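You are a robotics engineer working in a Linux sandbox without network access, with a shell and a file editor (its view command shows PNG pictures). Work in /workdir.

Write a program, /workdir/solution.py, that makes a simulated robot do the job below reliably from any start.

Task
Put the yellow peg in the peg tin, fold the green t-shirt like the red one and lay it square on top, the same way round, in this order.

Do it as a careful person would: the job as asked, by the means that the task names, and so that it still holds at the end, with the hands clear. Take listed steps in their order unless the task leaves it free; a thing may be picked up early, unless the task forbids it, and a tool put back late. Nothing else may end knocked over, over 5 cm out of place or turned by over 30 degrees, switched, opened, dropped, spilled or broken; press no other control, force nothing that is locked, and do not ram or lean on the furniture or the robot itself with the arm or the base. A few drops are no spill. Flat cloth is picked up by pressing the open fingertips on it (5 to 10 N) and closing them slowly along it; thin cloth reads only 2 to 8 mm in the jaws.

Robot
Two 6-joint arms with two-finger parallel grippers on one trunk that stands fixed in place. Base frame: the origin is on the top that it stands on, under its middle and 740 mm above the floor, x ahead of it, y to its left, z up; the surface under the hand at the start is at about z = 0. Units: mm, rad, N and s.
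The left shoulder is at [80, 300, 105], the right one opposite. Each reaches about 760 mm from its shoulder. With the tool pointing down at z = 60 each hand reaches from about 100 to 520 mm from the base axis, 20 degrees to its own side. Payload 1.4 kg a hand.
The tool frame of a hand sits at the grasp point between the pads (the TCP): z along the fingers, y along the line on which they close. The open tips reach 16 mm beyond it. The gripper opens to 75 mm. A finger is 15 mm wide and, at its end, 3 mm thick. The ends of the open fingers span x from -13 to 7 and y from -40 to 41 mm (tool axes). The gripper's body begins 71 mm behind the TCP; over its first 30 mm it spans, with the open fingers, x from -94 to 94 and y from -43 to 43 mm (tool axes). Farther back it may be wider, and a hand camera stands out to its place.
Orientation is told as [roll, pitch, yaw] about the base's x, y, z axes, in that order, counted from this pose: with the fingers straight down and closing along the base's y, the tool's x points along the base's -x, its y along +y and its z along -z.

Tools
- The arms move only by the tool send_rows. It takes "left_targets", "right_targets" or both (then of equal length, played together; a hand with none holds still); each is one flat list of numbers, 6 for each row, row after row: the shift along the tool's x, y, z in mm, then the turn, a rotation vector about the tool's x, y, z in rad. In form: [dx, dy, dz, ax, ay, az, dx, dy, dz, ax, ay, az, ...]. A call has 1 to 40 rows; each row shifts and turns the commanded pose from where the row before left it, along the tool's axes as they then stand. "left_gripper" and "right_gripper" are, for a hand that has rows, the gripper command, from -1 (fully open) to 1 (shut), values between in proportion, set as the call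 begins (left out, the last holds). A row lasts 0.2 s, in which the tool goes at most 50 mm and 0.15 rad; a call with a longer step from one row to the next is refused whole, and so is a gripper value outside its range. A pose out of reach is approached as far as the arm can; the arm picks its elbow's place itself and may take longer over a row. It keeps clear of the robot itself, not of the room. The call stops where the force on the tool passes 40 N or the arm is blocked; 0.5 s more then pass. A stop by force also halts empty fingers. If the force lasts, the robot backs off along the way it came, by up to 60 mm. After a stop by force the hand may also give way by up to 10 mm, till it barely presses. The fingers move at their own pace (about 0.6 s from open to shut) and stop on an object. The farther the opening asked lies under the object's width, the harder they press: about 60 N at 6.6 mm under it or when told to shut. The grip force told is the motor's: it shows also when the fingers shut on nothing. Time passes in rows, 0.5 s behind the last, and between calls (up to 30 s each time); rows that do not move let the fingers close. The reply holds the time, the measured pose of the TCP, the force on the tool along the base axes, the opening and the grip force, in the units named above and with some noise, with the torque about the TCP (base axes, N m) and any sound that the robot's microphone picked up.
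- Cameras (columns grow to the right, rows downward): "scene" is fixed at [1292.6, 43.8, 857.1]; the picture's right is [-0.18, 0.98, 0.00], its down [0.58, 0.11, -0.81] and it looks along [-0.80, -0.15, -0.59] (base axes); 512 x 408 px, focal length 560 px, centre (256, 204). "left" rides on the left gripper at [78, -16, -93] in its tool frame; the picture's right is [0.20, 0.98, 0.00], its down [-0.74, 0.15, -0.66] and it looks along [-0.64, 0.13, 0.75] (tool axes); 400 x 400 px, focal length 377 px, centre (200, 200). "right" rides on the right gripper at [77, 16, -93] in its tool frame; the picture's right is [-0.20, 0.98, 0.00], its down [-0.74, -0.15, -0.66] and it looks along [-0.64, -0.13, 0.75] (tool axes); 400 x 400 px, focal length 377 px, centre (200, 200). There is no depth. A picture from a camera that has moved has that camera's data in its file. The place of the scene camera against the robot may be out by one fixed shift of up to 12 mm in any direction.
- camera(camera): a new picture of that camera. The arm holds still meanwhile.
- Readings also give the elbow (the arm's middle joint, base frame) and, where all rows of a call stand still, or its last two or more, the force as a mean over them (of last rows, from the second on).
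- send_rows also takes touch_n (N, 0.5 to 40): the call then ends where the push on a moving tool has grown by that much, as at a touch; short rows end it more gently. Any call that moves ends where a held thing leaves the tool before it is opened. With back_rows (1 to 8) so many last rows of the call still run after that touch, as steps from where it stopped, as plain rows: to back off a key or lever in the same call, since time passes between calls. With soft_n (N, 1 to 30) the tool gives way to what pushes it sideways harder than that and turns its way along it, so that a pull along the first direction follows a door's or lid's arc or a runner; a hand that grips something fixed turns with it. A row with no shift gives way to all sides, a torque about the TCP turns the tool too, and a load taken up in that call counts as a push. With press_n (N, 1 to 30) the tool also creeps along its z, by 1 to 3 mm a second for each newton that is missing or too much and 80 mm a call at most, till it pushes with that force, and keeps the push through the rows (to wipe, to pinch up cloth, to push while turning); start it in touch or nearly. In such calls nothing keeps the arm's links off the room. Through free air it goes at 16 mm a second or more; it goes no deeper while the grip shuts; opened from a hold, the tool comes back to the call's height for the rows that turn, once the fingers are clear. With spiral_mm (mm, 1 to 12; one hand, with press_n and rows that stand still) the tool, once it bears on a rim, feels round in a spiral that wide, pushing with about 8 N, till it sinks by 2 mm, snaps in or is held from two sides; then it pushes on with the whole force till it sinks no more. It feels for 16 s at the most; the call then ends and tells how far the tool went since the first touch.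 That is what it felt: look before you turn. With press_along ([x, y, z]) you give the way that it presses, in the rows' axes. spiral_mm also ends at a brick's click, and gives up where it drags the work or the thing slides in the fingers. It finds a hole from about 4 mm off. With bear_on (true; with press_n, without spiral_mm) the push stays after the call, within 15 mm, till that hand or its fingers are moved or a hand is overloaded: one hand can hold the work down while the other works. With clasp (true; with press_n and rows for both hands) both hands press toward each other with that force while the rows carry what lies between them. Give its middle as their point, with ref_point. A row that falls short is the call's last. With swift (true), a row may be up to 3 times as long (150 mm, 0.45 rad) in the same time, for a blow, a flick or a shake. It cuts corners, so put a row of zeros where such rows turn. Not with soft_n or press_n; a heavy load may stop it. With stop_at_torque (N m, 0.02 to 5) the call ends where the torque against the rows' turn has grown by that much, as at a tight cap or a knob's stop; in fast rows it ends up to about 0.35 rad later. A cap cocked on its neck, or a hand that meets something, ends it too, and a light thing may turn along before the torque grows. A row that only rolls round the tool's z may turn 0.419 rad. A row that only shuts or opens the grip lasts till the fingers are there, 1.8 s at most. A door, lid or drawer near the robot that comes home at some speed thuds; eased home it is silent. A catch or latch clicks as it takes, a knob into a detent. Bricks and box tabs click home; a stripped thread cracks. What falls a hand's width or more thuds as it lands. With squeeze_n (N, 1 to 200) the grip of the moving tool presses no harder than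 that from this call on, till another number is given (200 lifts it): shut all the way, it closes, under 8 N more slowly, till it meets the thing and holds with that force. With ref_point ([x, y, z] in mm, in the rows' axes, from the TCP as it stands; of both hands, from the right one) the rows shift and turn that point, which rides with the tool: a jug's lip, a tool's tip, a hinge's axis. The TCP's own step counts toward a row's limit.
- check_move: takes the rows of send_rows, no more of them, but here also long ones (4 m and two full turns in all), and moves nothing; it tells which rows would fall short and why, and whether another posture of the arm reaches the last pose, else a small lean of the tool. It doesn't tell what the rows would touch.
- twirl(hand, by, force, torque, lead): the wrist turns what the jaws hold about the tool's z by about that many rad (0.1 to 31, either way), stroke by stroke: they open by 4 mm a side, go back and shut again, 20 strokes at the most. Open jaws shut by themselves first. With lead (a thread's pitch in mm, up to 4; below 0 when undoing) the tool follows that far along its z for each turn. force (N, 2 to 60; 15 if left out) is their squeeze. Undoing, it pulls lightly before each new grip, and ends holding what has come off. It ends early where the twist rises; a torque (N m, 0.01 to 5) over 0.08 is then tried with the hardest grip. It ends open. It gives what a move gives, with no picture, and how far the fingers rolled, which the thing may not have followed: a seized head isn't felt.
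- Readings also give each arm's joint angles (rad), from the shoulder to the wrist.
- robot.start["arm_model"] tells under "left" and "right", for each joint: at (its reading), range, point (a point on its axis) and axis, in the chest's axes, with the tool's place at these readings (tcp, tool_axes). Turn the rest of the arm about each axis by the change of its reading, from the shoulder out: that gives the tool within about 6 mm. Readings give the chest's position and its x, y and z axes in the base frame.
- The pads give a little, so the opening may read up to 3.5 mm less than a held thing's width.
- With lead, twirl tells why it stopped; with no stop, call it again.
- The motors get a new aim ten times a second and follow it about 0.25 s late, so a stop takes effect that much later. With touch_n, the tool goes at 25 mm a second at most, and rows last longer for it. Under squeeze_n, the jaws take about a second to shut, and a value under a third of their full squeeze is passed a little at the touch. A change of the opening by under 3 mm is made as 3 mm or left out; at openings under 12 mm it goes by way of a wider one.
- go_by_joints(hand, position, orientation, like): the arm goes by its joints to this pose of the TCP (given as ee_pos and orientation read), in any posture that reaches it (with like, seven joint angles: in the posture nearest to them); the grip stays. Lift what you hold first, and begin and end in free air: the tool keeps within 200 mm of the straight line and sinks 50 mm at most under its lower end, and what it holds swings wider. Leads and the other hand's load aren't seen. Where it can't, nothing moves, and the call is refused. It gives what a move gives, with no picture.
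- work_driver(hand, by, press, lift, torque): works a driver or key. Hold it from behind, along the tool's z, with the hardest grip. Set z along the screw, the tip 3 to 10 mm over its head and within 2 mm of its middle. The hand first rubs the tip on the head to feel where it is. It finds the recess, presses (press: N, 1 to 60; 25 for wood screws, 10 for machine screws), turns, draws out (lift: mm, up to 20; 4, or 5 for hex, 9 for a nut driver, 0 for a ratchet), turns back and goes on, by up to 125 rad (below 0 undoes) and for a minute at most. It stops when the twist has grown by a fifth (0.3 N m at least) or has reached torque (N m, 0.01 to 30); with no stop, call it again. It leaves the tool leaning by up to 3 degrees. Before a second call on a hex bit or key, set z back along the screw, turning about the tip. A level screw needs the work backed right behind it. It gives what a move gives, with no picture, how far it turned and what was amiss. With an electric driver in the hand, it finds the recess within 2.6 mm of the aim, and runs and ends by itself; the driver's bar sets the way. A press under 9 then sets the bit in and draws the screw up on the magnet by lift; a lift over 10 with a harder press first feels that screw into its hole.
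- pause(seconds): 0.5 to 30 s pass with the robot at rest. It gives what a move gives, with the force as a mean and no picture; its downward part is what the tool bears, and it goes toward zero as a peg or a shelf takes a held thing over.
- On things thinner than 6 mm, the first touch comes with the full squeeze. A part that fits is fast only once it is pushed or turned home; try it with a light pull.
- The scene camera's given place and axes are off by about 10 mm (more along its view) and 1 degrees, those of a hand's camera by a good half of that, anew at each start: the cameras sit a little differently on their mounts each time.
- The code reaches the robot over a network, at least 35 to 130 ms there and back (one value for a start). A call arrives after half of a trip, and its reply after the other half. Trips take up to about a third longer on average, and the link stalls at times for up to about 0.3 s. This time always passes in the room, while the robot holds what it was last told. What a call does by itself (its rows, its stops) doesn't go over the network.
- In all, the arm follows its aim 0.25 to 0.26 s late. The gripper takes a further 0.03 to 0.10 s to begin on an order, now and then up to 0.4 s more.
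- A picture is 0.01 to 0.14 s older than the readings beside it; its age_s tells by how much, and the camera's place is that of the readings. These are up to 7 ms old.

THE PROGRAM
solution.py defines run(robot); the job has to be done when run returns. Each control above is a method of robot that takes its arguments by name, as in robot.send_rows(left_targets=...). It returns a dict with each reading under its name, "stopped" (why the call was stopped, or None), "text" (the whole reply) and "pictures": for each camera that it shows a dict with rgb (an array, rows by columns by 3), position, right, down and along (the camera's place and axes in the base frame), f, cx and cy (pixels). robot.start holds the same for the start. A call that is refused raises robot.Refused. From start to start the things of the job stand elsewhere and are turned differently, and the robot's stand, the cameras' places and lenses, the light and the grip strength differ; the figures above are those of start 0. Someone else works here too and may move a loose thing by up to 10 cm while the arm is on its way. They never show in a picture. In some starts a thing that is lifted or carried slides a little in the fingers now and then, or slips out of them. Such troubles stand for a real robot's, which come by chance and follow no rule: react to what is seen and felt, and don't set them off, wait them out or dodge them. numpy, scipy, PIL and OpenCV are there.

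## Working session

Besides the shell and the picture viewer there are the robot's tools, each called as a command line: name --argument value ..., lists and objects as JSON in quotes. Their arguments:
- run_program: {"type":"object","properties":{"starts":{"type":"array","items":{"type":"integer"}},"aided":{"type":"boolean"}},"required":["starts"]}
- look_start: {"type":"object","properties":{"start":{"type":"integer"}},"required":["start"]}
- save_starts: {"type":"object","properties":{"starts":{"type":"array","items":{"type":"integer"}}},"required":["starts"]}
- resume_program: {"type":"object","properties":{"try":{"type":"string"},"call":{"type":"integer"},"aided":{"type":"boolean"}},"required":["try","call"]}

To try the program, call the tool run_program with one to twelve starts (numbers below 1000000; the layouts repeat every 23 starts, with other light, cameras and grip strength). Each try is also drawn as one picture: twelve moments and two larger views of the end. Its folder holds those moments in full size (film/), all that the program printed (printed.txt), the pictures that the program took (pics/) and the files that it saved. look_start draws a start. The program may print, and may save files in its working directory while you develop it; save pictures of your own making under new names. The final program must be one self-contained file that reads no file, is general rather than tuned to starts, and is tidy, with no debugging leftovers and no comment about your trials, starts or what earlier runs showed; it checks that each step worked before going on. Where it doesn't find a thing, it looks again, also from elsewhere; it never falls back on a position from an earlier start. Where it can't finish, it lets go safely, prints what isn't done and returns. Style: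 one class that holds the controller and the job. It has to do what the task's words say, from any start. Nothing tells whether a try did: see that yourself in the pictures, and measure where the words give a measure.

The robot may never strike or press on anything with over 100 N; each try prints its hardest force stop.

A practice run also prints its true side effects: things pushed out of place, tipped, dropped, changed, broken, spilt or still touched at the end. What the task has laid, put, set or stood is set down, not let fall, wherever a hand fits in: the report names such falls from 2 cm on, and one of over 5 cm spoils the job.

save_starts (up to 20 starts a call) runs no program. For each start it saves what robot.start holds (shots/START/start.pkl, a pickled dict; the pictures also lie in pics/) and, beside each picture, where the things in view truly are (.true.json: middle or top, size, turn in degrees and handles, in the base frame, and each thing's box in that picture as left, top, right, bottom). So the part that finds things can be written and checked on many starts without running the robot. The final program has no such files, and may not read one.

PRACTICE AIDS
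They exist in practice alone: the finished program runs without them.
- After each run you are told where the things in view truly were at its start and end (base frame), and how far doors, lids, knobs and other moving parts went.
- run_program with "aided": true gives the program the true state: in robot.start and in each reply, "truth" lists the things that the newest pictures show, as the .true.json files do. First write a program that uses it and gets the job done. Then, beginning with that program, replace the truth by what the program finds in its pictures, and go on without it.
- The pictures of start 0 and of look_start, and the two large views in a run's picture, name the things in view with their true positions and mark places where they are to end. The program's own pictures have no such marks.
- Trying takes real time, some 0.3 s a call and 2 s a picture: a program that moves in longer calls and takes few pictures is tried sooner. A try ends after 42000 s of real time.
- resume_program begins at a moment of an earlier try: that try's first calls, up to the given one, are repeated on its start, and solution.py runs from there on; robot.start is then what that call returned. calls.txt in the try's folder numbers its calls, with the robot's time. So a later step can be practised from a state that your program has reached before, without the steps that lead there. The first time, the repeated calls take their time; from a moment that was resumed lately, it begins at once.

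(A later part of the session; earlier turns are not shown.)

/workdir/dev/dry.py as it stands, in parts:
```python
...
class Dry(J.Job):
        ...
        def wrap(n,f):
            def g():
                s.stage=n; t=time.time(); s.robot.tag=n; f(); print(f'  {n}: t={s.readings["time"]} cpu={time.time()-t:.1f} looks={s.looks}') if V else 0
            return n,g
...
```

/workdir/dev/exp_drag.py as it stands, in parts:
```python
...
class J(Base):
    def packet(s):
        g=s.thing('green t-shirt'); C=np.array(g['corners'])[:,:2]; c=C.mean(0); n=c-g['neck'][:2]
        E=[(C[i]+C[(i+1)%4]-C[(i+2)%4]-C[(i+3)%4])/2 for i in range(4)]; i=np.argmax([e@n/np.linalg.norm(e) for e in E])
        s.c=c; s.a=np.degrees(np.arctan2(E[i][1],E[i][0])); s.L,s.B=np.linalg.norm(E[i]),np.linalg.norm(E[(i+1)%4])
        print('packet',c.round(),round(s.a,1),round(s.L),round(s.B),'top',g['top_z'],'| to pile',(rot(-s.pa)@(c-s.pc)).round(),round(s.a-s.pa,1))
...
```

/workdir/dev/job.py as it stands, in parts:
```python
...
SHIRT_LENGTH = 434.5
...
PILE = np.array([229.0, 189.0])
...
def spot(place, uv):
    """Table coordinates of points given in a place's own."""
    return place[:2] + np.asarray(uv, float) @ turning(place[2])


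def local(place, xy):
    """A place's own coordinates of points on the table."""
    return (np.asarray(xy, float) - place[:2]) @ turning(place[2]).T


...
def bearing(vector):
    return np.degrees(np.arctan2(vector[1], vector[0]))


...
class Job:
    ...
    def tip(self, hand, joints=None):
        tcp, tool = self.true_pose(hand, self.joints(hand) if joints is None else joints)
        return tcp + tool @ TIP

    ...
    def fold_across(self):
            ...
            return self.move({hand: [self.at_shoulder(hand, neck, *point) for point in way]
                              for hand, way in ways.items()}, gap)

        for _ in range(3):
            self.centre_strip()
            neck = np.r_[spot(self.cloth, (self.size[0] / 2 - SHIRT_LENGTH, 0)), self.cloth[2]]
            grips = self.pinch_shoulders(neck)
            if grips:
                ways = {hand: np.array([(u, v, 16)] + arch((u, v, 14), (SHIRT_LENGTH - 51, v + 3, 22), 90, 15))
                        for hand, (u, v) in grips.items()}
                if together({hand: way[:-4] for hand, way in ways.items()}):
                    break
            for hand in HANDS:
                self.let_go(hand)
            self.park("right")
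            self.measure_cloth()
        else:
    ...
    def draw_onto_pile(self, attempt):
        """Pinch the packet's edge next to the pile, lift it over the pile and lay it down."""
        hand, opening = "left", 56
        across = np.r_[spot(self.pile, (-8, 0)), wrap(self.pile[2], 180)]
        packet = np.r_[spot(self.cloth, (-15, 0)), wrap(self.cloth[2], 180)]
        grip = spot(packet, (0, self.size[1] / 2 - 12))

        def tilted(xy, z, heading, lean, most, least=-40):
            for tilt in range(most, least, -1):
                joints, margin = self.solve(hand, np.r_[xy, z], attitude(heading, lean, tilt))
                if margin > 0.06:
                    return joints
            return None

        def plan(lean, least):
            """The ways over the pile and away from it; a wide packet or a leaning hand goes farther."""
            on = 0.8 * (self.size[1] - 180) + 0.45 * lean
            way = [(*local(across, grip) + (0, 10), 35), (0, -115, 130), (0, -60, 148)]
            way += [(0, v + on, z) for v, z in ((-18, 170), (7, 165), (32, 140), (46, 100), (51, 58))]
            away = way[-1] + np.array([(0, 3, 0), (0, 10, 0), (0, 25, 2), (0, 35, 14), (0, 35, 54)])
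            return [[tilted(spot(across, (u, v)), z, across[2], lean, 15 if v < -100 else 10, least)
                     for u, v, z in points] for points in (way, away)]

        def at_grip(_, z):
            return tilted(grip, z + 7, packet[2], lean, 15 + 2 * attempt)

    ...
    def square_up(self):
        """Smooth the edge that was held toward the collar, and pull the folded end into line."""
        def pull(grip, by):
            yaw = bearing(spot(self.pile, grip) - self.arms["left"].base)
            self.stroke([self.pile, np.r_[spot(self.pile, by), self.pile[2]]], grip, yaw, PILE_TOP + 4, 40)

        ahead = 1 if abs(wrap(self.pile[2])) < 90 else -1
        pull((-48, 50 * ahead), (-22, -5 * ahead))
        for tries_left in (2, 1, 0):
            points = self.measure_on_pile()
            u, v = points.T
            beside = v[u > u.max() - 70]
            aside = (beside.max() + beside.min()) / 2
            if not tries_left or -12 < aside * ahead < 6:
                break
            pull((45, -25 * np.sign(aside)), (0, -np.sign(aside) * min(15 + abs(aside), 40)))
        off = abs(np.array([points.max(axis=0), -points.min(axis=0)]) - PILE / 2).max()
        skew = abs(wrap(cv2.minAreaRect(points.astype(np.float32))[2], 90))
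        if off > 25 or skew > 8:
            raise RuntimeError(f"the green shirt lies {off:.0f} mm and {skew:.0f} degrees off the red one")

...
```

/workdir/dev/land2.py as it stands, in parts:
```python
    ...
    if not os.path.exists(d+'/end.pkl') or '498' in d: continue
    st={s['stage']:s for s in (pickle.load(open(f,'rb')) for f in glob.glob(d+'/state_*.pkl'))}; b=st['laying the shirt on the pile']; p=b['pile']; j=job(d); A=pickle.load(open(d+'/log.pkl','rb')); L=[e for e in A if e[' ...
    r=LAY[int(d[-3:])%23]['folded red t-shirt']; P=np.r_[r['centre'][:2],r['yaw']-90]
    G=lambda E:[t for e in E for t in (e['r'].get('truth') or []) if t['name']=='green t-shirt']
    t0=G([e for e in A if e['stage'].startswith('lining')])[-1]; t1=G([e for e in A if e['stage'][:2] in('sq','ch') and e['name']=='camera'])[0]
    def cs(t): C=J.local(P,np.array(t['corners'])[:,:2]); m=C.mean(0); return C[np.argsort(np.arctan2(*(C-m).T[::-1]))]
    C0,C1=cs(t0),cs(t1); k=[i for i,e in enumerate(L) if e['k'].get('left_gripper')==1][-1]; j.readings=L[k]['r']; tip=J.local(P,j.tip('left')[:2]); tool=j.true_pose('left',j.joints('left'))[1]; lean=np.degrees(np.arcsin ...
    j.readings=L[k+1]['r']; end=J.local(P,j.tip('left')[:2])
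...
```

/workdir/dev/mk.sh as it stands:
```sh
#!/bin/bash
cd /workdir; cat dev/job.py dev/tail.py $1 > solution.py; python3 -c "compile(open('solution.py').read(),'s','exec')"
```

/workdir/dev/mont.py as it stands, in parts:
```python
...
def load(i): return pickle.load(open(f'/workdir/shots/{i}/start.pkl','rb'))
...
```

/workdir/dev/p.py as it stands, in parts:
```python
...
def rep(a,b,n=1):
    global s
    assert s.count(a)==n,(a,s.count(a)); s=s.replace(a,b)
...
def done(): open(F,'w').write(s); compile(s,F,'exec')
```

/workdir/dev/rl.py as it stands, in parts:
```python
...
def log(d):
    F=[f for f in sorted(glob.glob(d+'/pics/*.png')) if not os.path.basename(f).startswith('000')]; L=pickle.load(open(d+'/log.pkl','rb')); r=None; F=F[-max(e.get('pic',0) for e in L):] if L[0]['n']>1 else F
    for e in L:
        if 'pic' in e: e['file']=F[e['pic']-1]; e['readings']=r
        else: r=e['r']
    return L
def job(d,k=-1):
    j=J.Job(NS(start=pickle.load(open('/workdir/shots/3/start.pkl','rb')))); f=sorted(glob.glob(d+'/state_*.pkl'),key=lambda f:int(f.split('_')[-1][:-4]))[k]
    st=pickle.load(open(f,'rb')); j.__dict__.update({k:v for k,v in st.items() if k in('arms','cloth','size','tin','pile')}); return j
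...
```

View /workdir/view/t.png

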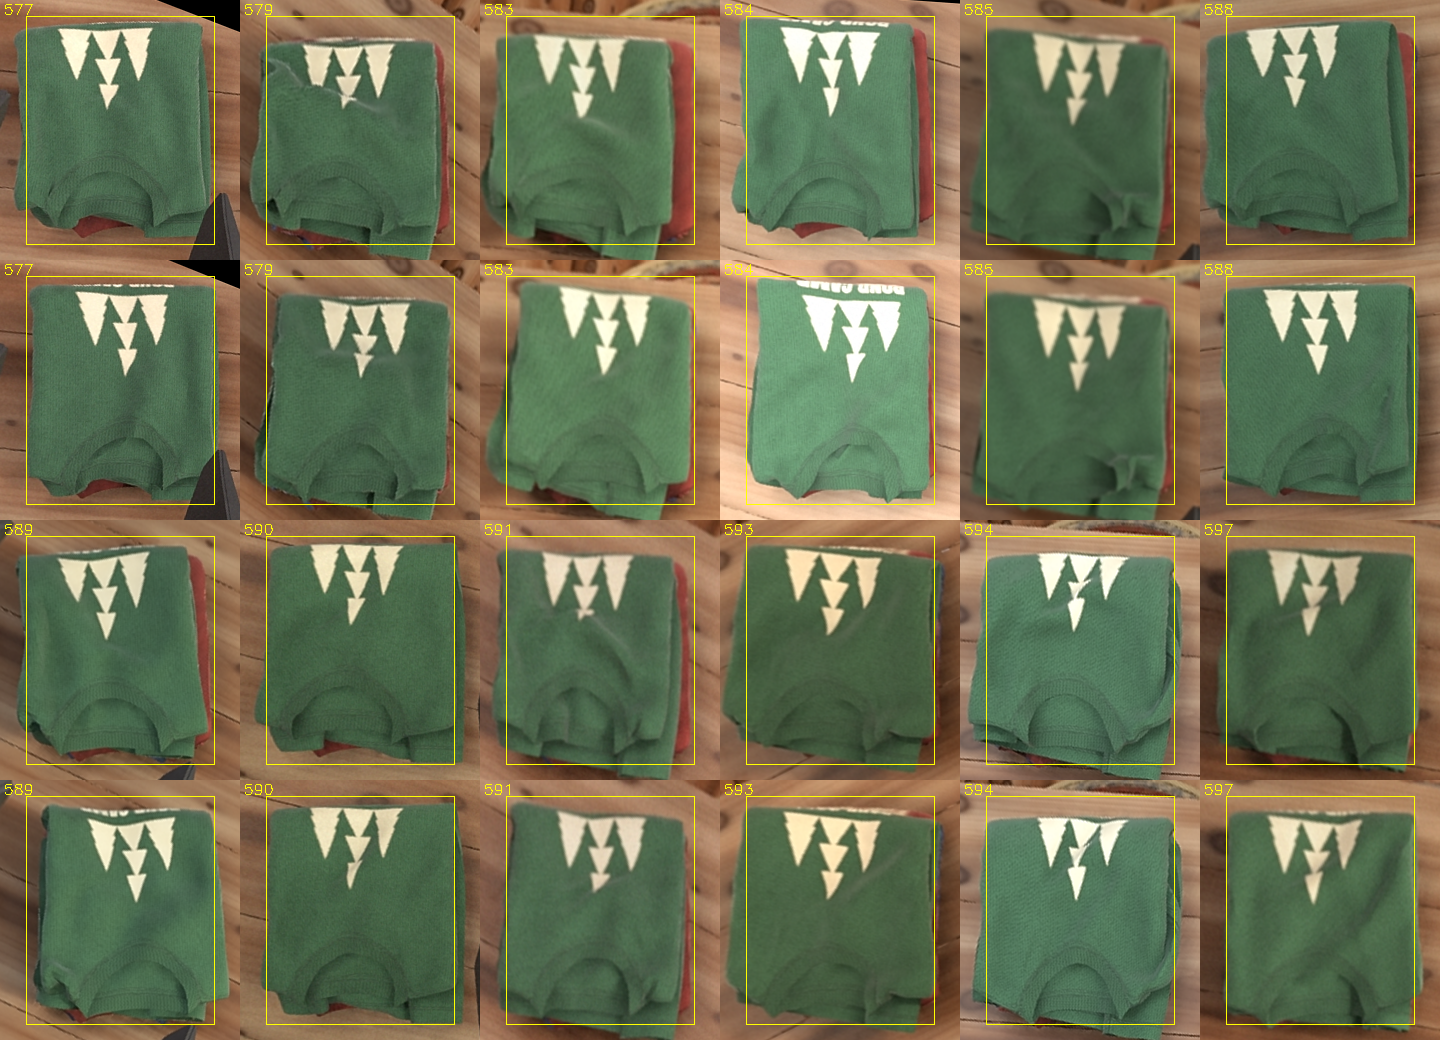

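```bash
cd /workdir/dev; cat rl.py; sed -n '/def fold_across/,/def check_packet/p' job_027.py; grep -h -A40 "===== folding the shirt across" ../runs/048_start588/out.txt | cut -c1-190 | head -60
```

```text
"""helpers for run folders made with tail.py"""
import sys,pickle,glob,os,json,numpy as np,cv2
sys.path.insert(0,'/workdir/dev')
import job as J
from types import SimpleNamespace as NS
LAY=pickle.load(open('/workdir/dev/layouts.pkl','rb'))
def pic(f):
    j=json.load(open(f[:-4]+'.json')); j={k:np.array(v) if isinstance(v,list) else v for k,v in j.items()}; j['rgb']=cv2.imread(f)[...,::-1].copy(); return j
def log(d):
    F=[f for f in sorted(glob.glob(d+'/pics/*.png')) if not os.path.basename(f).startswith('000')]; L=pickle.load(open(d+'/log.pkl','rb')); r=None; F=F[-max(e.get('pic',0) for e in L):] if L[0]['n']>1 else F
    for e in L:
        if 'pic' in e: e['file']=F[e['pic']-1]; e['readings']=r
        else: r=e['r']
    return L
def job(d,k=-1):
    j=J.Job(NS(start=pickle.load(open('/workdir/shots/3/start.pkl','rb')))); f=sorted(glob.glob(d+'/state_*.pkl'),key=lambda f:int(f.split('_')[-1][:-4]))[k]
    st=pickle.load(open(f,'rb')); j.__dict__.update({k:v for k,v in st.items() if k in('arms','cloth','size','tin','pile')}); return j
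def shot(j,e):
    j.readings=e['readings']; j.robot.camera=lambda camera:dict(pictures={camera:pic(e['file'])}); return j.look(e['k']['camera'])
def ortho(e,place,z,half=(170,150),s=1):
    u,v=np.meshgrid(np.arange(half[0],-half[0],-1/s),np.arange(half[1],-half[1],-1/s),indexing='ij'); P=(np.dstack([J.spot(place,np.dstack([u,v])),u*0+z])-e['p'])@e['R']
    return cv2.remap(cv2.imread(e['file']),(P[...,:2]/P[...,2:]*e['f']+199.5).astype('f4'),None,cv2.INTER_CUBIC)
def tile(ims,cols,out='/workdir/view/t.png'):
    H=max(i.shape[0] for i in ims); W=max(i.shape[1] for i in ims); ims=[np.pad(i,((0,H-i.shape[0]),(0,W-i.shape[1]),(0,0))) for i in ims]
    while len(ims)%cols: ims.append(ims[0]*0)
    cv2.imwrite(out,np.vstack([np.hstack(ims[i:i+cols]) for i in range(0,len(ims),cols)]))
def label(im,t): im=np.ascontiguousarray(im); cv2.putText(im,t,(3,14),0,.5,(0,255,255),1); return im
    def fold_across(self):
        """Carry both shoulders over to the hem, which turns the collar and the print up."""
        def pose(hand, u, v, z):
            side = SIDE[hand]
            tool = attitude(neck[2] - side * np.interp(u, (0, 200), (100, 90)), 28,
                            -side * np.interp(u, (50, 200), (5, 0)))
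            return self.reach(hand, spot(neck, (u, side * v)), z, tool, 0)

        def own(hand, xy):
            return local(neck, xy) * (1, SIDE[hand])

        def at_grip(hand, z):
            grip = spot(seen[hand], (12 + 4 * attempt, SIDE[hand] * 72))
            return pose(hand, *own(hand, grip), z)

        def together(ways, gap=None):
            return self.move({hand: [pose(hand, *point) for point in ways[hand]] for hand in HANDS}, gap)

        for attempt in range(4):
            self.centre_strip()
            neck = np.r_[spot(self.cloth, (self.size[0] / 2 - SHIRT_LENGTH, 0)), self.cloth[2]]
            seen, touched = {}, None
            for hand in HANDS:
                seen[hand] = self.locate_neck(hand, neck)
                self.travel(hand, pose(hand, 60, 150, 90), 46)
            if all(place is not None for place in seen.values()):
                self.move({hand: [at_grip(hand, 50)] for hand in HANDS})
                touched = self.pinch(HANDS, at_grip, 46, -3 - 2.5 * attempt)
            if touched:
                ways = {}
                for hand in HANDS:
                    u, v = own(hand, touched[hand])
                    end = (SHIRT_LENGTH - 38 - local(seen[hand], touched[hand])[0], v + 3, 22)
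                    ways[hand] = np.array([(u, v, 16)] + arch((u, v, 14), end, 90, 15))
                if together({hand: way[:-3] for hand, way in ways.items()}):
                    shift = self.locate_hem(neck)
                    ways = {hand: way[-3:] + (shift, 0, 0) for hand, way in ways.items()}
                    together(ways)
                    break
            for hand in HANDS:
                self.let_go(hand)
            self.park("right")
            self.measure_cloth()
        else:
            raise RuntimeError("the shoulders can't be carried to the hem")
        away = np.array([(3, 0, 0), (9, 0, 0), (25, 0, 1), (40, 0, 11), (45, 0, 48), (0, 90, 68)])
        together({hand: ways[hand][-1] + away for hand in HANDS}, 20)
        self.park("right")
        self.cloth = np.r_[spot(neck, (SHIRT_LENGTH - FOLDED[0] / 2 + 5, 0)), neck[2] + 180]
        self.size = FOLDED
        self.check_packet()

    def check_packet(self):
#73 t=194.1 w=1459 ===== folding the shirt across
#75 t=199.8 w=1508 stroke left [358. 124.   4.] err [ 3. -2. 10.] F [ 0. -2.  7.] gap 74.4
#76 t=201.5 w=1597 stroke left [380.  27.   6.] err [-3. 12. 12.] F [-6.  8.  3.] gap 74.7
#77 t=202.5 w=1652 stroke left [383.  14.   7.] err [-2. 11. 13.] F [-5.  6.  3.] gap 74.7
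#78 t=203.8 w=1713 rise left [384.  17.  63.] err [  0.   2. -13.] F [-3.  3. -4.] gap 74.7
#80 t=209.0 w=1737 find the folded shirt pic 24 [374.2  65.6  -0.5 441.3 174.3] 1
      truth {'centre': [352.0, 65.0, 7.0], 'top_z': 25.0, 'own_corners': [[571.0, 115.0, 8.0], [579.0, 26.0, 8.0], [252.0, 118.0, 18.0], [238.0, 14.0, 25.0]], 'neck': [157.0, 65.0, 2.0]}
#80 t=209.0 w=1737 TRUTH [157.0, 65.0, 2.0] [[571.0, 115.0, 8.0], [579.0, 26.0, 8.0], [252.0, 118.0, 18.0], [238.0, 14.0, 25.0]] [352.0, 65.0, 7.0] 25.0
#82 t=215.4 w=1764 neck left [160.4  67.4  -0.5] [-5.6 -1.  -4.3]
#85 t=219.6 w=1783 neck right [160.4  67.4  -0.5] [-2.2 -0.9 -3.2]
#87 t=222.3 w=1794 pinch_shoulders left [172. 135.  51.] err [-1. -2.  1.] F [2. 0. 2.] gap 45.5
#87 t=222.3 w=1794 pinch_shoulders right [166.  -1.  55.] err [1. 2. 5.] F [3. 1. 2.] gap 45.9
#88 t=224.2 w=1843 pinch left [175. 132.   8.] err [ 2. -5. 10.] F [-2.  1. 10.] gap 45.5
#88 t=224.2 w=1843 pinch right [166.  -1.   9.] err [ 1.  2. 12.] F [-1. -1. 12.] gap 45.9
#89 t=225.8 w=1920 pinch left [181. 125.   9.] err [  8. -11.  13.] F [-1. -1.  8.] gap 3.0
#89 t=225.8 w=1920 pinch right [171.   7.  10.] err [ 5. 11. 14.] F [-4. -4.  7.] gap 3.3
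#90 t=228.8 w=2098 together left [480. 132.  76.] err [-3. -4.  3.] F [-8.  0. -2.] gap 2.6
#90 t=228.8 w=2098 together right [478.  -6.  74.] err [-2.  3.  2.] F [-10.  -3.  -3.] gap 3.3
#92 t=228.8 w=2109 hem -24.8
#93 t=230.2 w=2190 together left [517. 132.  28.] err [-3. -4.  6.] F [-2. -1.  1.] gap 2.6
#93 t=230.2 w=2190 together right [516.  -4.  32.] err [-2.  6. 10.] F [-5. -2.  1.] gap 3.3
#94 t=232.5 w=2290 together left [524. 226.  87.] err [ 3. -0. -3.] F [10. -1.  3.] gap 19.6
#94 t=232.5 w=2290 together right [521. -96.  82.] err [ 3.  4. -8.] F [5. 2. 2.] gap 20.4
#97 t=240.7 w=2322 find the folded shirt pic 29 [471.3  64.2 182.6 208.8 185.4] 1
      truth {'centre': [459.0, 62.0, 12.0], 'top_z': 43.0, 'own_corners': [[575.0, 102.0, 8.0], [572.0, 10.0, 8.0], [466.0, 121.0, 14.0], [492.0, 14.0, 10.0]], 'neck': [552.0, 62.0, 11.0]}
#97 t=240.7 w=2322 TRUTH [552.0, 62.0, 11.0] [[575.0, 102.0, 8.0], [572.0, 10.0, 8.0], [466.0, 121.0, 14.0], [492.0, 14.0, 10.0]] [459.0, 62.0, 12.0] 43.0
#97 t=240.7 w=2322 ===== turning the shirt
#99 t=243.2 w=2333 find the red shirt pic 30 [384. 562. -10.] 0.77
#101 t=251.3 w=2370 find the red shirt pic 31 [382. 560. -10.] 1.11
      truth {'centre': [388.0, 554.0, 31.0], 'yaw': 79.0, 'tilt': 0, 'foot_top_z': [21.0, 42.0]}
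#103 t=257.6 w=2436 stroke left [474.  63.  11.] err [ 2. -2. 13.] F [ 4. -2.  5.] gap 75.1
#104 t=264.2 w=2959 stroke left [399. 140.   7.] err [ -1. -10.   9.] F [ 2. -2.  5.] gap 74.7
#105 t=265.1 w=3028 stroke left [402. 146.   7.] err [  1. -14.   9.] F [ 2. -3.  4.] gap 75.1
#106 t=266.5 w=3123 rise left [400. 145.  73.] err [-2. -1. -7.] F [-0. -1. -3.] gap 75.1
#108 t=268.9 w=3156 find the folded shirt pic 32 [423.2 156.7 320.4 220.4 185.1] 1
      truth {'centre': [428.0, 151.0, 12.0], 'top_z': 42.0, 'own_corners': [[314.0, 198.0, 8.0], [377.0, 266.0, 8.0], [386.0, 112.0, 14.0], [434.0, 210.0, 10.0]], 'neck': [355.0, 211.0, 6.0]
#108 t=268.9 w=3156 TRUTH [355.0, 211.0, 6.0] [[314.0, 198.0, 8.0], [377.0, 266.0, 8.0], [386.0, 112.0, 14.0], [434.0, 210.0, 10.0]] [428.0, 151.0, 12.0] 42.0
#108 t=268.9 w=3156 ===== lining the shirt up with the pile
#110 t=271.5 w=3167 find the red shirt pic 33 [390. 560. -10.] 1.03
      truth {'centre': [388.0, 554.0, 31.0], 'yaw': 79.0, 'tilt': 0, 'foot_top_z': [21.0, 42.0]}
#112 t=280.0 w=3240 stroke left [426. 154.  10.] err [ 3. -2. 12.] F [ 3. -2.  6.] gap 75.1
```

```bash
cd /workdir/dev; cat > hem.py <<'E'
from rl import *
import re
for d in sys.argv[1:]:
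    try: A=pickle.load(open(d+'/log.pkl','rb'))
    except: continue
    T=open(d+'/out.txt').read()
    if '===== turning' not in T: continue
    T=T[T.index('===== folding the shirt across'):T.index('===== turning')]
    f=lambda s:np.array([float(x) for x in re.findall(r'-?\d+\.?\d*',s)])
    N=re.findall(r'neck (left|right) (\[.*?\]) (\[.*?\]|None)',T)[-2:]; neck=f(N[0][1]); sh=float(re.findall(r'hem (-?[\d.]+)',T)[-1])
    j=job(d); E=[e for e in A if e['stage']=='folding the shirt across']
    S=[e for e in E if e['name']=='send_rows']; k=[i for i,e in enumerate(S) if e['k'].get('left_gripper')==1 or e['k'].get('right_gripper')==1][-1]
    def tips(e): j.readings=e['r']; return np.array([J.local(neck,j.tip(h)[:2])[0] for h in J.HANDS])
    G=[t for e in E for t in (e['r'].get('truth') or []) if t['name']=='green t-shirt']
    if not G: continue
    t=G[-1]; hem=J.local(neck,np.array(t['own_corners'])[:2,:2])[:,0]; nk=J.local(neck,t['neck'][:2])[0]
    t0=[t for e in E if e['n']<S[k]['n'] for t in (e['r'].get('truth') or []) if t['name']=='green t-shirt']; t0=t0[-1] if t0 else None
    n0=J.local(neck,t0['neck'][:2])[0] if t0 else np.nan
    print(d[8:11],d[-3:],'seen',[round(J.local(neck,neck[:2]+f(n[2])[:2])[0]) for n in N],'true n0 %3.0f'%n0,'touch',tips(S[k-1]).round(),'shut',tips(S[k]).round(),'shift %4.0f true %4.0f'%(sh,hem.mean()-434.5),'end',tips(S[k+2]).round(),'neck-end %3.0f hem-end %3.0f hem-neck %3.0f'%(nk-tips(S[k+2]).mean(),hem.mean()-tips(S[k+2]).mean(),hem.mean()-nk))
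E
python3 hem.py ../runs/027_* ../runs/029_* ../runs/048_*
```

```text
027 483 seen [-2, 1] true n0   1 touch [12. 11.] shut [20. 16.] shift  -15 true  -27 end [369. 366.] neck-end  34 hem-end  39 hem-neck   5
027 484 seen [4, 1] true n0   5 touch [19.  8.] shut [27. 15.] shift   -9 true  -18 end [370. 374.] neck-end  44 hem-end  44 hem-neck   0
027 488 seen [6, 4] true n0   7 touch [29.  8.] shut [36. 10.] shift   -8 true  -19 end [374. 376.] neck-end  32 hem-end  41 hem-neck   9
027 491 seen [4, -2] true n0   1 touch [22.  4.] shut [34. 11.] shift  -11 true  -23 end [369. 371.] neck-end  31 hem-end  42 hem-neck  11
027 493 seen [-3, -5] true n0  -2 touch [20.  8.] shut [30. 14.] shift  -23 true  -33 end [357. 356.] neck-end  48 hem-end  45 hem-neck  -2
027 494 seen [-8, -4] true n0  -5 touch [5. 7.] shut [11. 15.] shift  -20 true  -32 end [361. 363.] neck-end  27 hem-end  41 hem-neck  14
027 498 seen [-1, -8] true n0  -3 touch [15. -1.] shut [25.  1.] shift  -14 true  -26 end [368. 367.] neck-end  29 hem-end  41 hem-neck  13
027 500 seen [-1, 5] true n0   3 touch [19. 11.] shut [28. 16.] shift   -7 true  -15 end [377. 376.] neck-end  37 hem-end  43 hem-neck   6
027 501 seen [2, 0] true n0   3 touch [21.  8.] shut [27. 13.] shift  -10 true  -20 end [370. 371.] neck-end  39 hem-end  44 hem-neck   5
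027 502 seen [-7, -9] true n0  -5 touch [9. 1.] shut [15.  7.] shift  -23 true  -34 end [362. 362.] neck-end  38 hem-end  38 hem-neck   1
027 504 seen [-6, -12] true n0  -7 touch [11. -3.] shut [19.  2.] shift  -25 true  -34 end [355. 360.] neck-end  46 hem-end  43 hem-neck  -3
048 577 seen [-3, -3] true n0   1 touch [11.  7.] shut [16. 12.] shift  -18 true  -19 end [361. 362.] neck-end  39 hem-end  54 hem-neck  15
048 579 seen [-3, -2] true n0  -1 touch [16.  6.] shut [24. 10.] shift  -20 true  -18 end [358. 362.] neck-end  42 hem-end  56 hem-neck  14
048 583 seen [7, 4] true n0   5 touch [26. 10.] shut [38. 15.] shift  -18 true  -20 end [360. 362.] neck-end  38 hem-end  53 hem-neck  15
048 584 seen [6, 4] true n0   5 touch [25. 13.] shut [30. 17.] shift  -15 true  -17 end [367. 367.] neck-end  44 hem-end  51 hem-neck   7
048 585 seen [0, -5] true n0  -0 touch [17.  4.] shut [26.  9.] shift  -20 true  -22 end [360. 360.] neck-end  36 hem-end  52 hem-neck  17
048 588 seen [-6, -2] true n0  -2 touch [14.  6.] shut [20. 11.] shift  -25 true  -21 end [356. 356.] neck-end  36 hem-end  57 hem-neck  22
048 589 seen [-5, 0] true n0  -1 touch [10. 10.] shut [17. 18.] shift  -24 true  -32 end [356. 357.] neck-end  43 hem-end  46 hem-neck   3
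048 590 seen [2, 4] true n0   8 touch [20. 10.] shut [28. 13.] shift  -18 true  -15 end [364. 363.] neck-end  33 hem-end  56 hem-neck  22
048 591 seen [2, 3] true n0   1 touch [19. 11.] shut [28. 18.] shift  -19 true  -23 end [361. 363.] neck-end  38 hem-end  50 hem-neck  12
048 593 seen [6, 6] true n0   9 touch [27. 12.] shut [37. 17.] shift  -22 true  -21 end [361. 359.] neck-end  38 hem-end  54 hem-neck  16
048 594 seen [8, 4] true n0   7 touch [27. 16.] shut [28. 22.] shift  -10 true  -12 end [371. 368.] neck-end  43 hem-end  53 hem-neck   9
048 597 seen [5, 5] true n0   3 touch [24. 10.] shut [33. 15.] shift  -16 true  -18 end [366. 366.] neck-end  37 hem-end  50 hem-neck  13
```

```bash
cd /workdir/dev; cat p.py; cat > e1.py <<'E'
exec(open('/workdir/dev/p.py').read())
rep("(SHIRT_LENGTH - 51, v + 3, 22)","(SHIRT_LENGTH - 44, v + 3, 22)")
rep('''        grip = spot(packet, (0, self.size[1] / 2 - 12))

''','''
        def grip(lean):
            return spot(packet, (0.35 * (lean - 8), self.size[1] / 2 - 12))

''')
rep('''            """The ways over the pile and away from it; a wide packet or a leaning hand goes farther."""
            on = 0.8 * (self.size[1] - 180) + 0.45 * lean
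            way = [(*local(across, grip) + (0, 10), 35), (0, -115, 130), (0, -60, 148)]
            way += [(0, v + on, z) for v, z in ((-18, 170), (7, 165), (32, 140), (46, 100), (51, 58))]
''','''            """The ways over the pile and away from it.

            The cloth trails behind a leaning hand and toward where it came from, so such a hand
            goes farther out and farther on; so does one that holds a wide packet.
            """
            out = 0.42 * (lean - 8) - 0.06 * local(across, self.cloth[:2])[0]
            on = 0.8 * (self.size[1] - 180) + 0.3 * lean - 2
            way = [(*local(across, grip(lean)) + (0, 10), 35), (out, -115, 130), (out, -60, 148)]
            way += [(out, v + on, z) for v, z in ((-18, 170), (7, 165), (32, 140), (46, 100), (51, 58))]
''')
rep("return tilted(grip, z + 7,","return tilted(grip(lean), z + 7,")
rep('''            beside = v[u > u.max() - 70]
            aside = (beside.max() + beside.min()) / 2
            if not tries_left or -12 < aside * ahead < 6:
                break
            pull((45, -25 * np.sign(aside)), (0, -np.sign(aside) * min(15 + abs(aside), 40)))
        off = abs(np.array([points.max(axis=0), -points.min(axis=0)]) - PILE / 2).max()
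        skew = abs(wrap(cv2.minAreaRect(points.astype(np.float32))[2], 90))
''','''            collar, fold = ((end.max() + end.min()) / 2 for end in (v[u < u.min() + 70], v[u > u.max() - 70]))
            if not tries_left or -14 < fold * ahead < 6.5:
                break
            back = -np.sign(fold)
            grip = (np.clip(20 + 2.5 * back * (collar - fold), 10, 45), 25 * back)
            pull(grip, (0, back * min(12 + 0.8 * abs(fold), 28)))
        off = abs(np.array([points.max(axis=0), -points.min(axis=0)]) - PILE / 2).max()
        skew = abs(bearing((np.ptp(u) - 70, fold - collar)))
''')
done()
E
python3 e1.py; ./mk.sh; (python3 dry.py 0 1 2 3 4 5 6 7 8 9 10 11 > d1.txt 2>&1 & python3 dry.py 12 13 14 15 16 17 18 19 20 21 22 > d2.txt 2>&1; wait); cat d1.txt d2.txt | cut -c1-220; cat dry.py
```

```text
F='/workdir/dev/job.py'
s=open(F).read()
def rep(a,b,n=1):
    global s
    assert s.count(a)==n,(a,s.count(a)); s=s.replace(a,b)
def between(a,b,new):
    global s
    i=s.index(a); j=s.index(b,i); s=s[:i]+new+s[j:]
def done(): open(F,'w').write(s); compile(s,F,'exec')
== 0
The peg is in the tin and the green shirt lies folded on the red one.
  time 283.8 looks 34
== 1
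The peg is in the tin and the green shirt lies folded on the red one.
  time 271.6 looks 35
== 2
The peg is in the tin and the green shirt lies folded on the red one.
  time 295.8 looks 37
== 3
The peg is in the tin and the green shirt lies folded on the red one.
  time 295.6 looks 36
== 4
The peg is in the tin and the green shirt lies folded on the red one.
  time 291.0 looks 35
== 5
The peg is in the tin and the green shirt lies folded on the red one.
  time 295.4 looks 35
== 6
The peg is in the tin and the green shirt lies folded on the red one.
  time 278.4 looks 34
== 7
The peg is in the tin and the green shirt lies folded on the red one.
  time 295.2 looks 35
== 8
The peg is in the tin and the green shirt lies folded on the red one.
  time 311.0 looks 37
== 9
The peg is in the tin and the green shirt lies folded on the red one.
  time 289.4 looks 35
== 10
The peg is in the tin and the green shirt lies folded on the red one.
  time 288.0 looks 34
== 11
The peg is in the tin and the green shirt lies folded on the red one.
  time 298.0 looks 37
== 12
The peg is in the tin and the green shirt lies folded on the red one.
  time 284.8 looks 35
== 13
The peg is in the tin and the green shirt lies folded on the red one.
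  time 299.8 looks 37
== 14
The peg is in the tin and the green shirt lies folded on the red one.
  time 299.8 looks 37
== 15
The peg is in the tin and the green shirt lies folded on the red one.
  time 290.4 looks 35
== 16
The peg is in the tin and the green shirt lies folded on the red one.
  time 288.4 looks 34
== 17
The peg is in the tin and the green shirt lies folded on the red one.
  time 302.0 looks 36
== 18
The peg is in the tin and the green shirt lies folded on the red one.
  time 268.6 looks 32
== 19
The peg is in the tin and the green shirt lies folded on the red one.
  time 296.4 looks 36
== 20
The peg is in the tin and the green shirt lies folded on the red one.
  time 324.0 looks 40
== 21
The peg is in the tin and the green shirt lies folded on the red one.
  time 292.2 looks 36
== 22
The peg is in the tin and the green shirt lies folded on the red one.
  time 296.2 looks 35
"""dry run of job.py: kinematics, self-collision model and a flat-colour renderer"""
import sys,pickle,time,numpy as np,cv2
sys.path.insert(0,'/workdir/dev')
import job as J, coll
from fake import Fake
from kin import Rot
LAY=pickle.load(open('/workdir/dev/layouts.pkl','rb'))
class Dry(J.Job):
    def __init__(s,robot,n):
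        super().__init__(robot); L=LAY[n%23]; g=L['green t-shirt']; c=np.array(g['own_corners'])[:2,:2].mean(0); o=np.array(g['neck'][:2])
        P=lambda k,d=0:np.r_[L[k]['centre'][:2],L[k]['yaw']+d]
        s.w=dict(shirt=np.r_[o,J.bearing(c-o)],out=J.SHIRT.copy(),peg=P('yellow peg'),tin=P('peg tin',-90),pile=P('folded red t-shirt',-90),z=3); robot.camera=s.render; s.stage=''; s.looks=0; s.low={}
    def render(s,camera):
        a=s.arms[camera]; p,R=s.forward(a,s.joints(camera)); c=p+R@a.lens; A=R@a.lens_axes; im=np.zeros((400,400,3),'u1'); im[:]=(170,130,100); w=s.w; s.looks+=1
        def draw(poly,z,col):
            Q=np.vstack([np.linspace(a,b,20) for a,b in zip(poly,np.roll(poly,-1,0))]); Q=(np.c_[Q,np.full(len(Q),z)]-c)@A; Q=Q[Q[:,2]>20]
            if len(Q)>2: cv2.fillPoly(im,[((Q[:,:2]/Q[:,2:]*377+199.5)*16).astype('i4')],col,shift=4)
        draw(J.spot(w['pile'],J.rectangle(np.array([222,178]))),32,(160,70,70)); draw(J.spot(w['pile'],J.rectangle(np.array([70,90]))+[60,0]),32,(220,215,200))
        if s.size is not None and s.size[0]>300: o=J.SHIRT-J.SHIRT_MIDDLE; o[:,1]=np.clip(o[:,1],-89,89); draw(J.spot(s.cloth,o),3,(60,110,70))
        elif s.size is not None: draw(J.spot(s.cloth,J.rectangle(s.size)),55 if s.stage[:2]=='sq' else 12,(60,110,70))
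        else: draw(J.spot(w['shirt'],w['out']),3,(60,110,70))
        draw(J.spot(w['tin'],J.rectangle(J.TIN)),35,(120,120,120)); draw(J.spot(w['tin'],J.rectangle(np.array([90,34]))+[0,-28]),18,(170,130,100)); draw(J.spot(w['peg'],J.rectangle(J.PEG)),10,(200,170,40))
        return dict(pictures={camera:dict(rgb=im,position=c,right=A[:,0],down=A[:,1],along=A[:,2],f=377.,cx=200,cy=200)})
    def gap(s,h): g=super().gap(h); return 15 if g<5 and 'peg' in s.stage else g
    def set_peg_down(s,slot,*a,**k): super().set_peg_down(slot,*a,**k); s.w['peg']=slot
    def fold_side(s,h,first):
        super().fold_side(h,first); sg=J.SIDE[h]; o=s.w['out']; o[:,1]=sg*np.minimum(sg*o[:,1],89); s.w['shirt'][1]+=20*sg
    def survey(s,h,t,sl,find,name,shots=()):
        def f(x):
            r=find(x); print("     ",name,np.round(r[0]),round(r[1],2)) if V else 0; return r
        return super().survey(h,t,sl,f,name,shots)
    def move(s,paths,*a,**k):
        n=len(s.robot.trace); r=super().move(paths,*a,**k)
        return r
    def steps(s):
        def wrap(n,f):
            def g():
                s.stage=n; t=time.time(); s.robot.tag=n; f(); print(f'  {n}: t={s.readings["time"]} cpu={time.time()-t:.1f} looks={s.looks}') if V else 0
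            return n,g
        return [wrap(*x) for x in super().steps()]
import fake
V='-v' in sys.argv
for a in sys.argv[1:]:
    if a=='-v': continue
    n=int(a); r=Fake(n); r.tag=''; seen={}
    def pr(*x,r=r,seen=seen):
        k=(r.tag,x[0]); v=min(x[-1]) if 'near' in x[0] else -x[3]
        if k not in seen or v<seen[k][0]: seen[k]=(v,x[1:],r.r['left_ee_pos'],r.r['right_ee_pos'])
    fake.print=pr; print('==',n); j=Dry(r,n); j.run(); print('  time',r.r['time'],'looks',j.looks)
    for k,v in seen.items(): print('  ',k,v[1],np.round(v[2]),np.round(v[3]))
```

```bash
cd /workdir/dev; cat > leans.py <<'E'
from rl import *
import itertools
last=[None]
def prod(*a):
    for x in itertools.product(*a): last[0]=x; yield x
J.product=prod
class Stop(Exception): pass
for d in sys.argv[1:]:
    fs=[f for f in glob.glob(d+'/state_*.pkl') if pickle.load(open(f,'rb'))['stage'].startswith('laying')]
    if not fs: continue
    st=pickle.load(open(fs[0],'rb')); j=job(d); j.__dict__.update({k:v for k,v in st.items() if k in('arms','cloth','size','tin','pile')})
    def tr(*a): raise Stop
    j.travel=tr
    try: j.draw_onto_pile(0)
    except Stop: print(d[-3:],int(d[-3:])%23,j.pile.round(),last[0])
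    except RuntimeError as e: print(d,e)
E
python3 leans.py ../runs/048_* ../runs/042_*
```

```text
577 2 [320. 420.   5.] (-5, 4)
579 4 [458. 592.  35.] (-5, 28)
583 8 [496. 556.   5.] (-5, 36)
584 9 [226. 556.  16.] (-5, 8)
585 10 [478. 580.  15.] (-5, 30)
588 13 [384. 560. -10.] (-5, 14)
589 14 [428. 448.  26.] (-5, 12)
590 15 [232. 594.  13.] (-5, 6)
591 16 [454. 536.  29.] (-5, 22)
593 18 [446. 564. -29.] (-15, 30)
594 19 [484. 400.   5.] (-5, 18)
597 22 [470. 530.   9.] (-5, 18)
552 0 [500. 486.  10.] (-5, 18)
553 1 [436. 396.   1.] (-5, 10)
554 2 [314. 422.   8.] (-5, 4)
555 3 [442. 466.  15.] (-5, 14)
556 4 [456. 592.  35.] (-5, 28)
557 5 [374. 586.  15.] (-5, 14)
558 6 [368. 444. -19.] (-5, 6)
559 7 [416. 506.  13.] (-5, 14)
560 8 [494. 554.   4.] (-5, 34)
561 9 [226. 566.  17.] (-5, 8)
565 13 [386. 556. -10.] (-5, 14)
570 18 [446. 562. -29.] (-15, 32)
```

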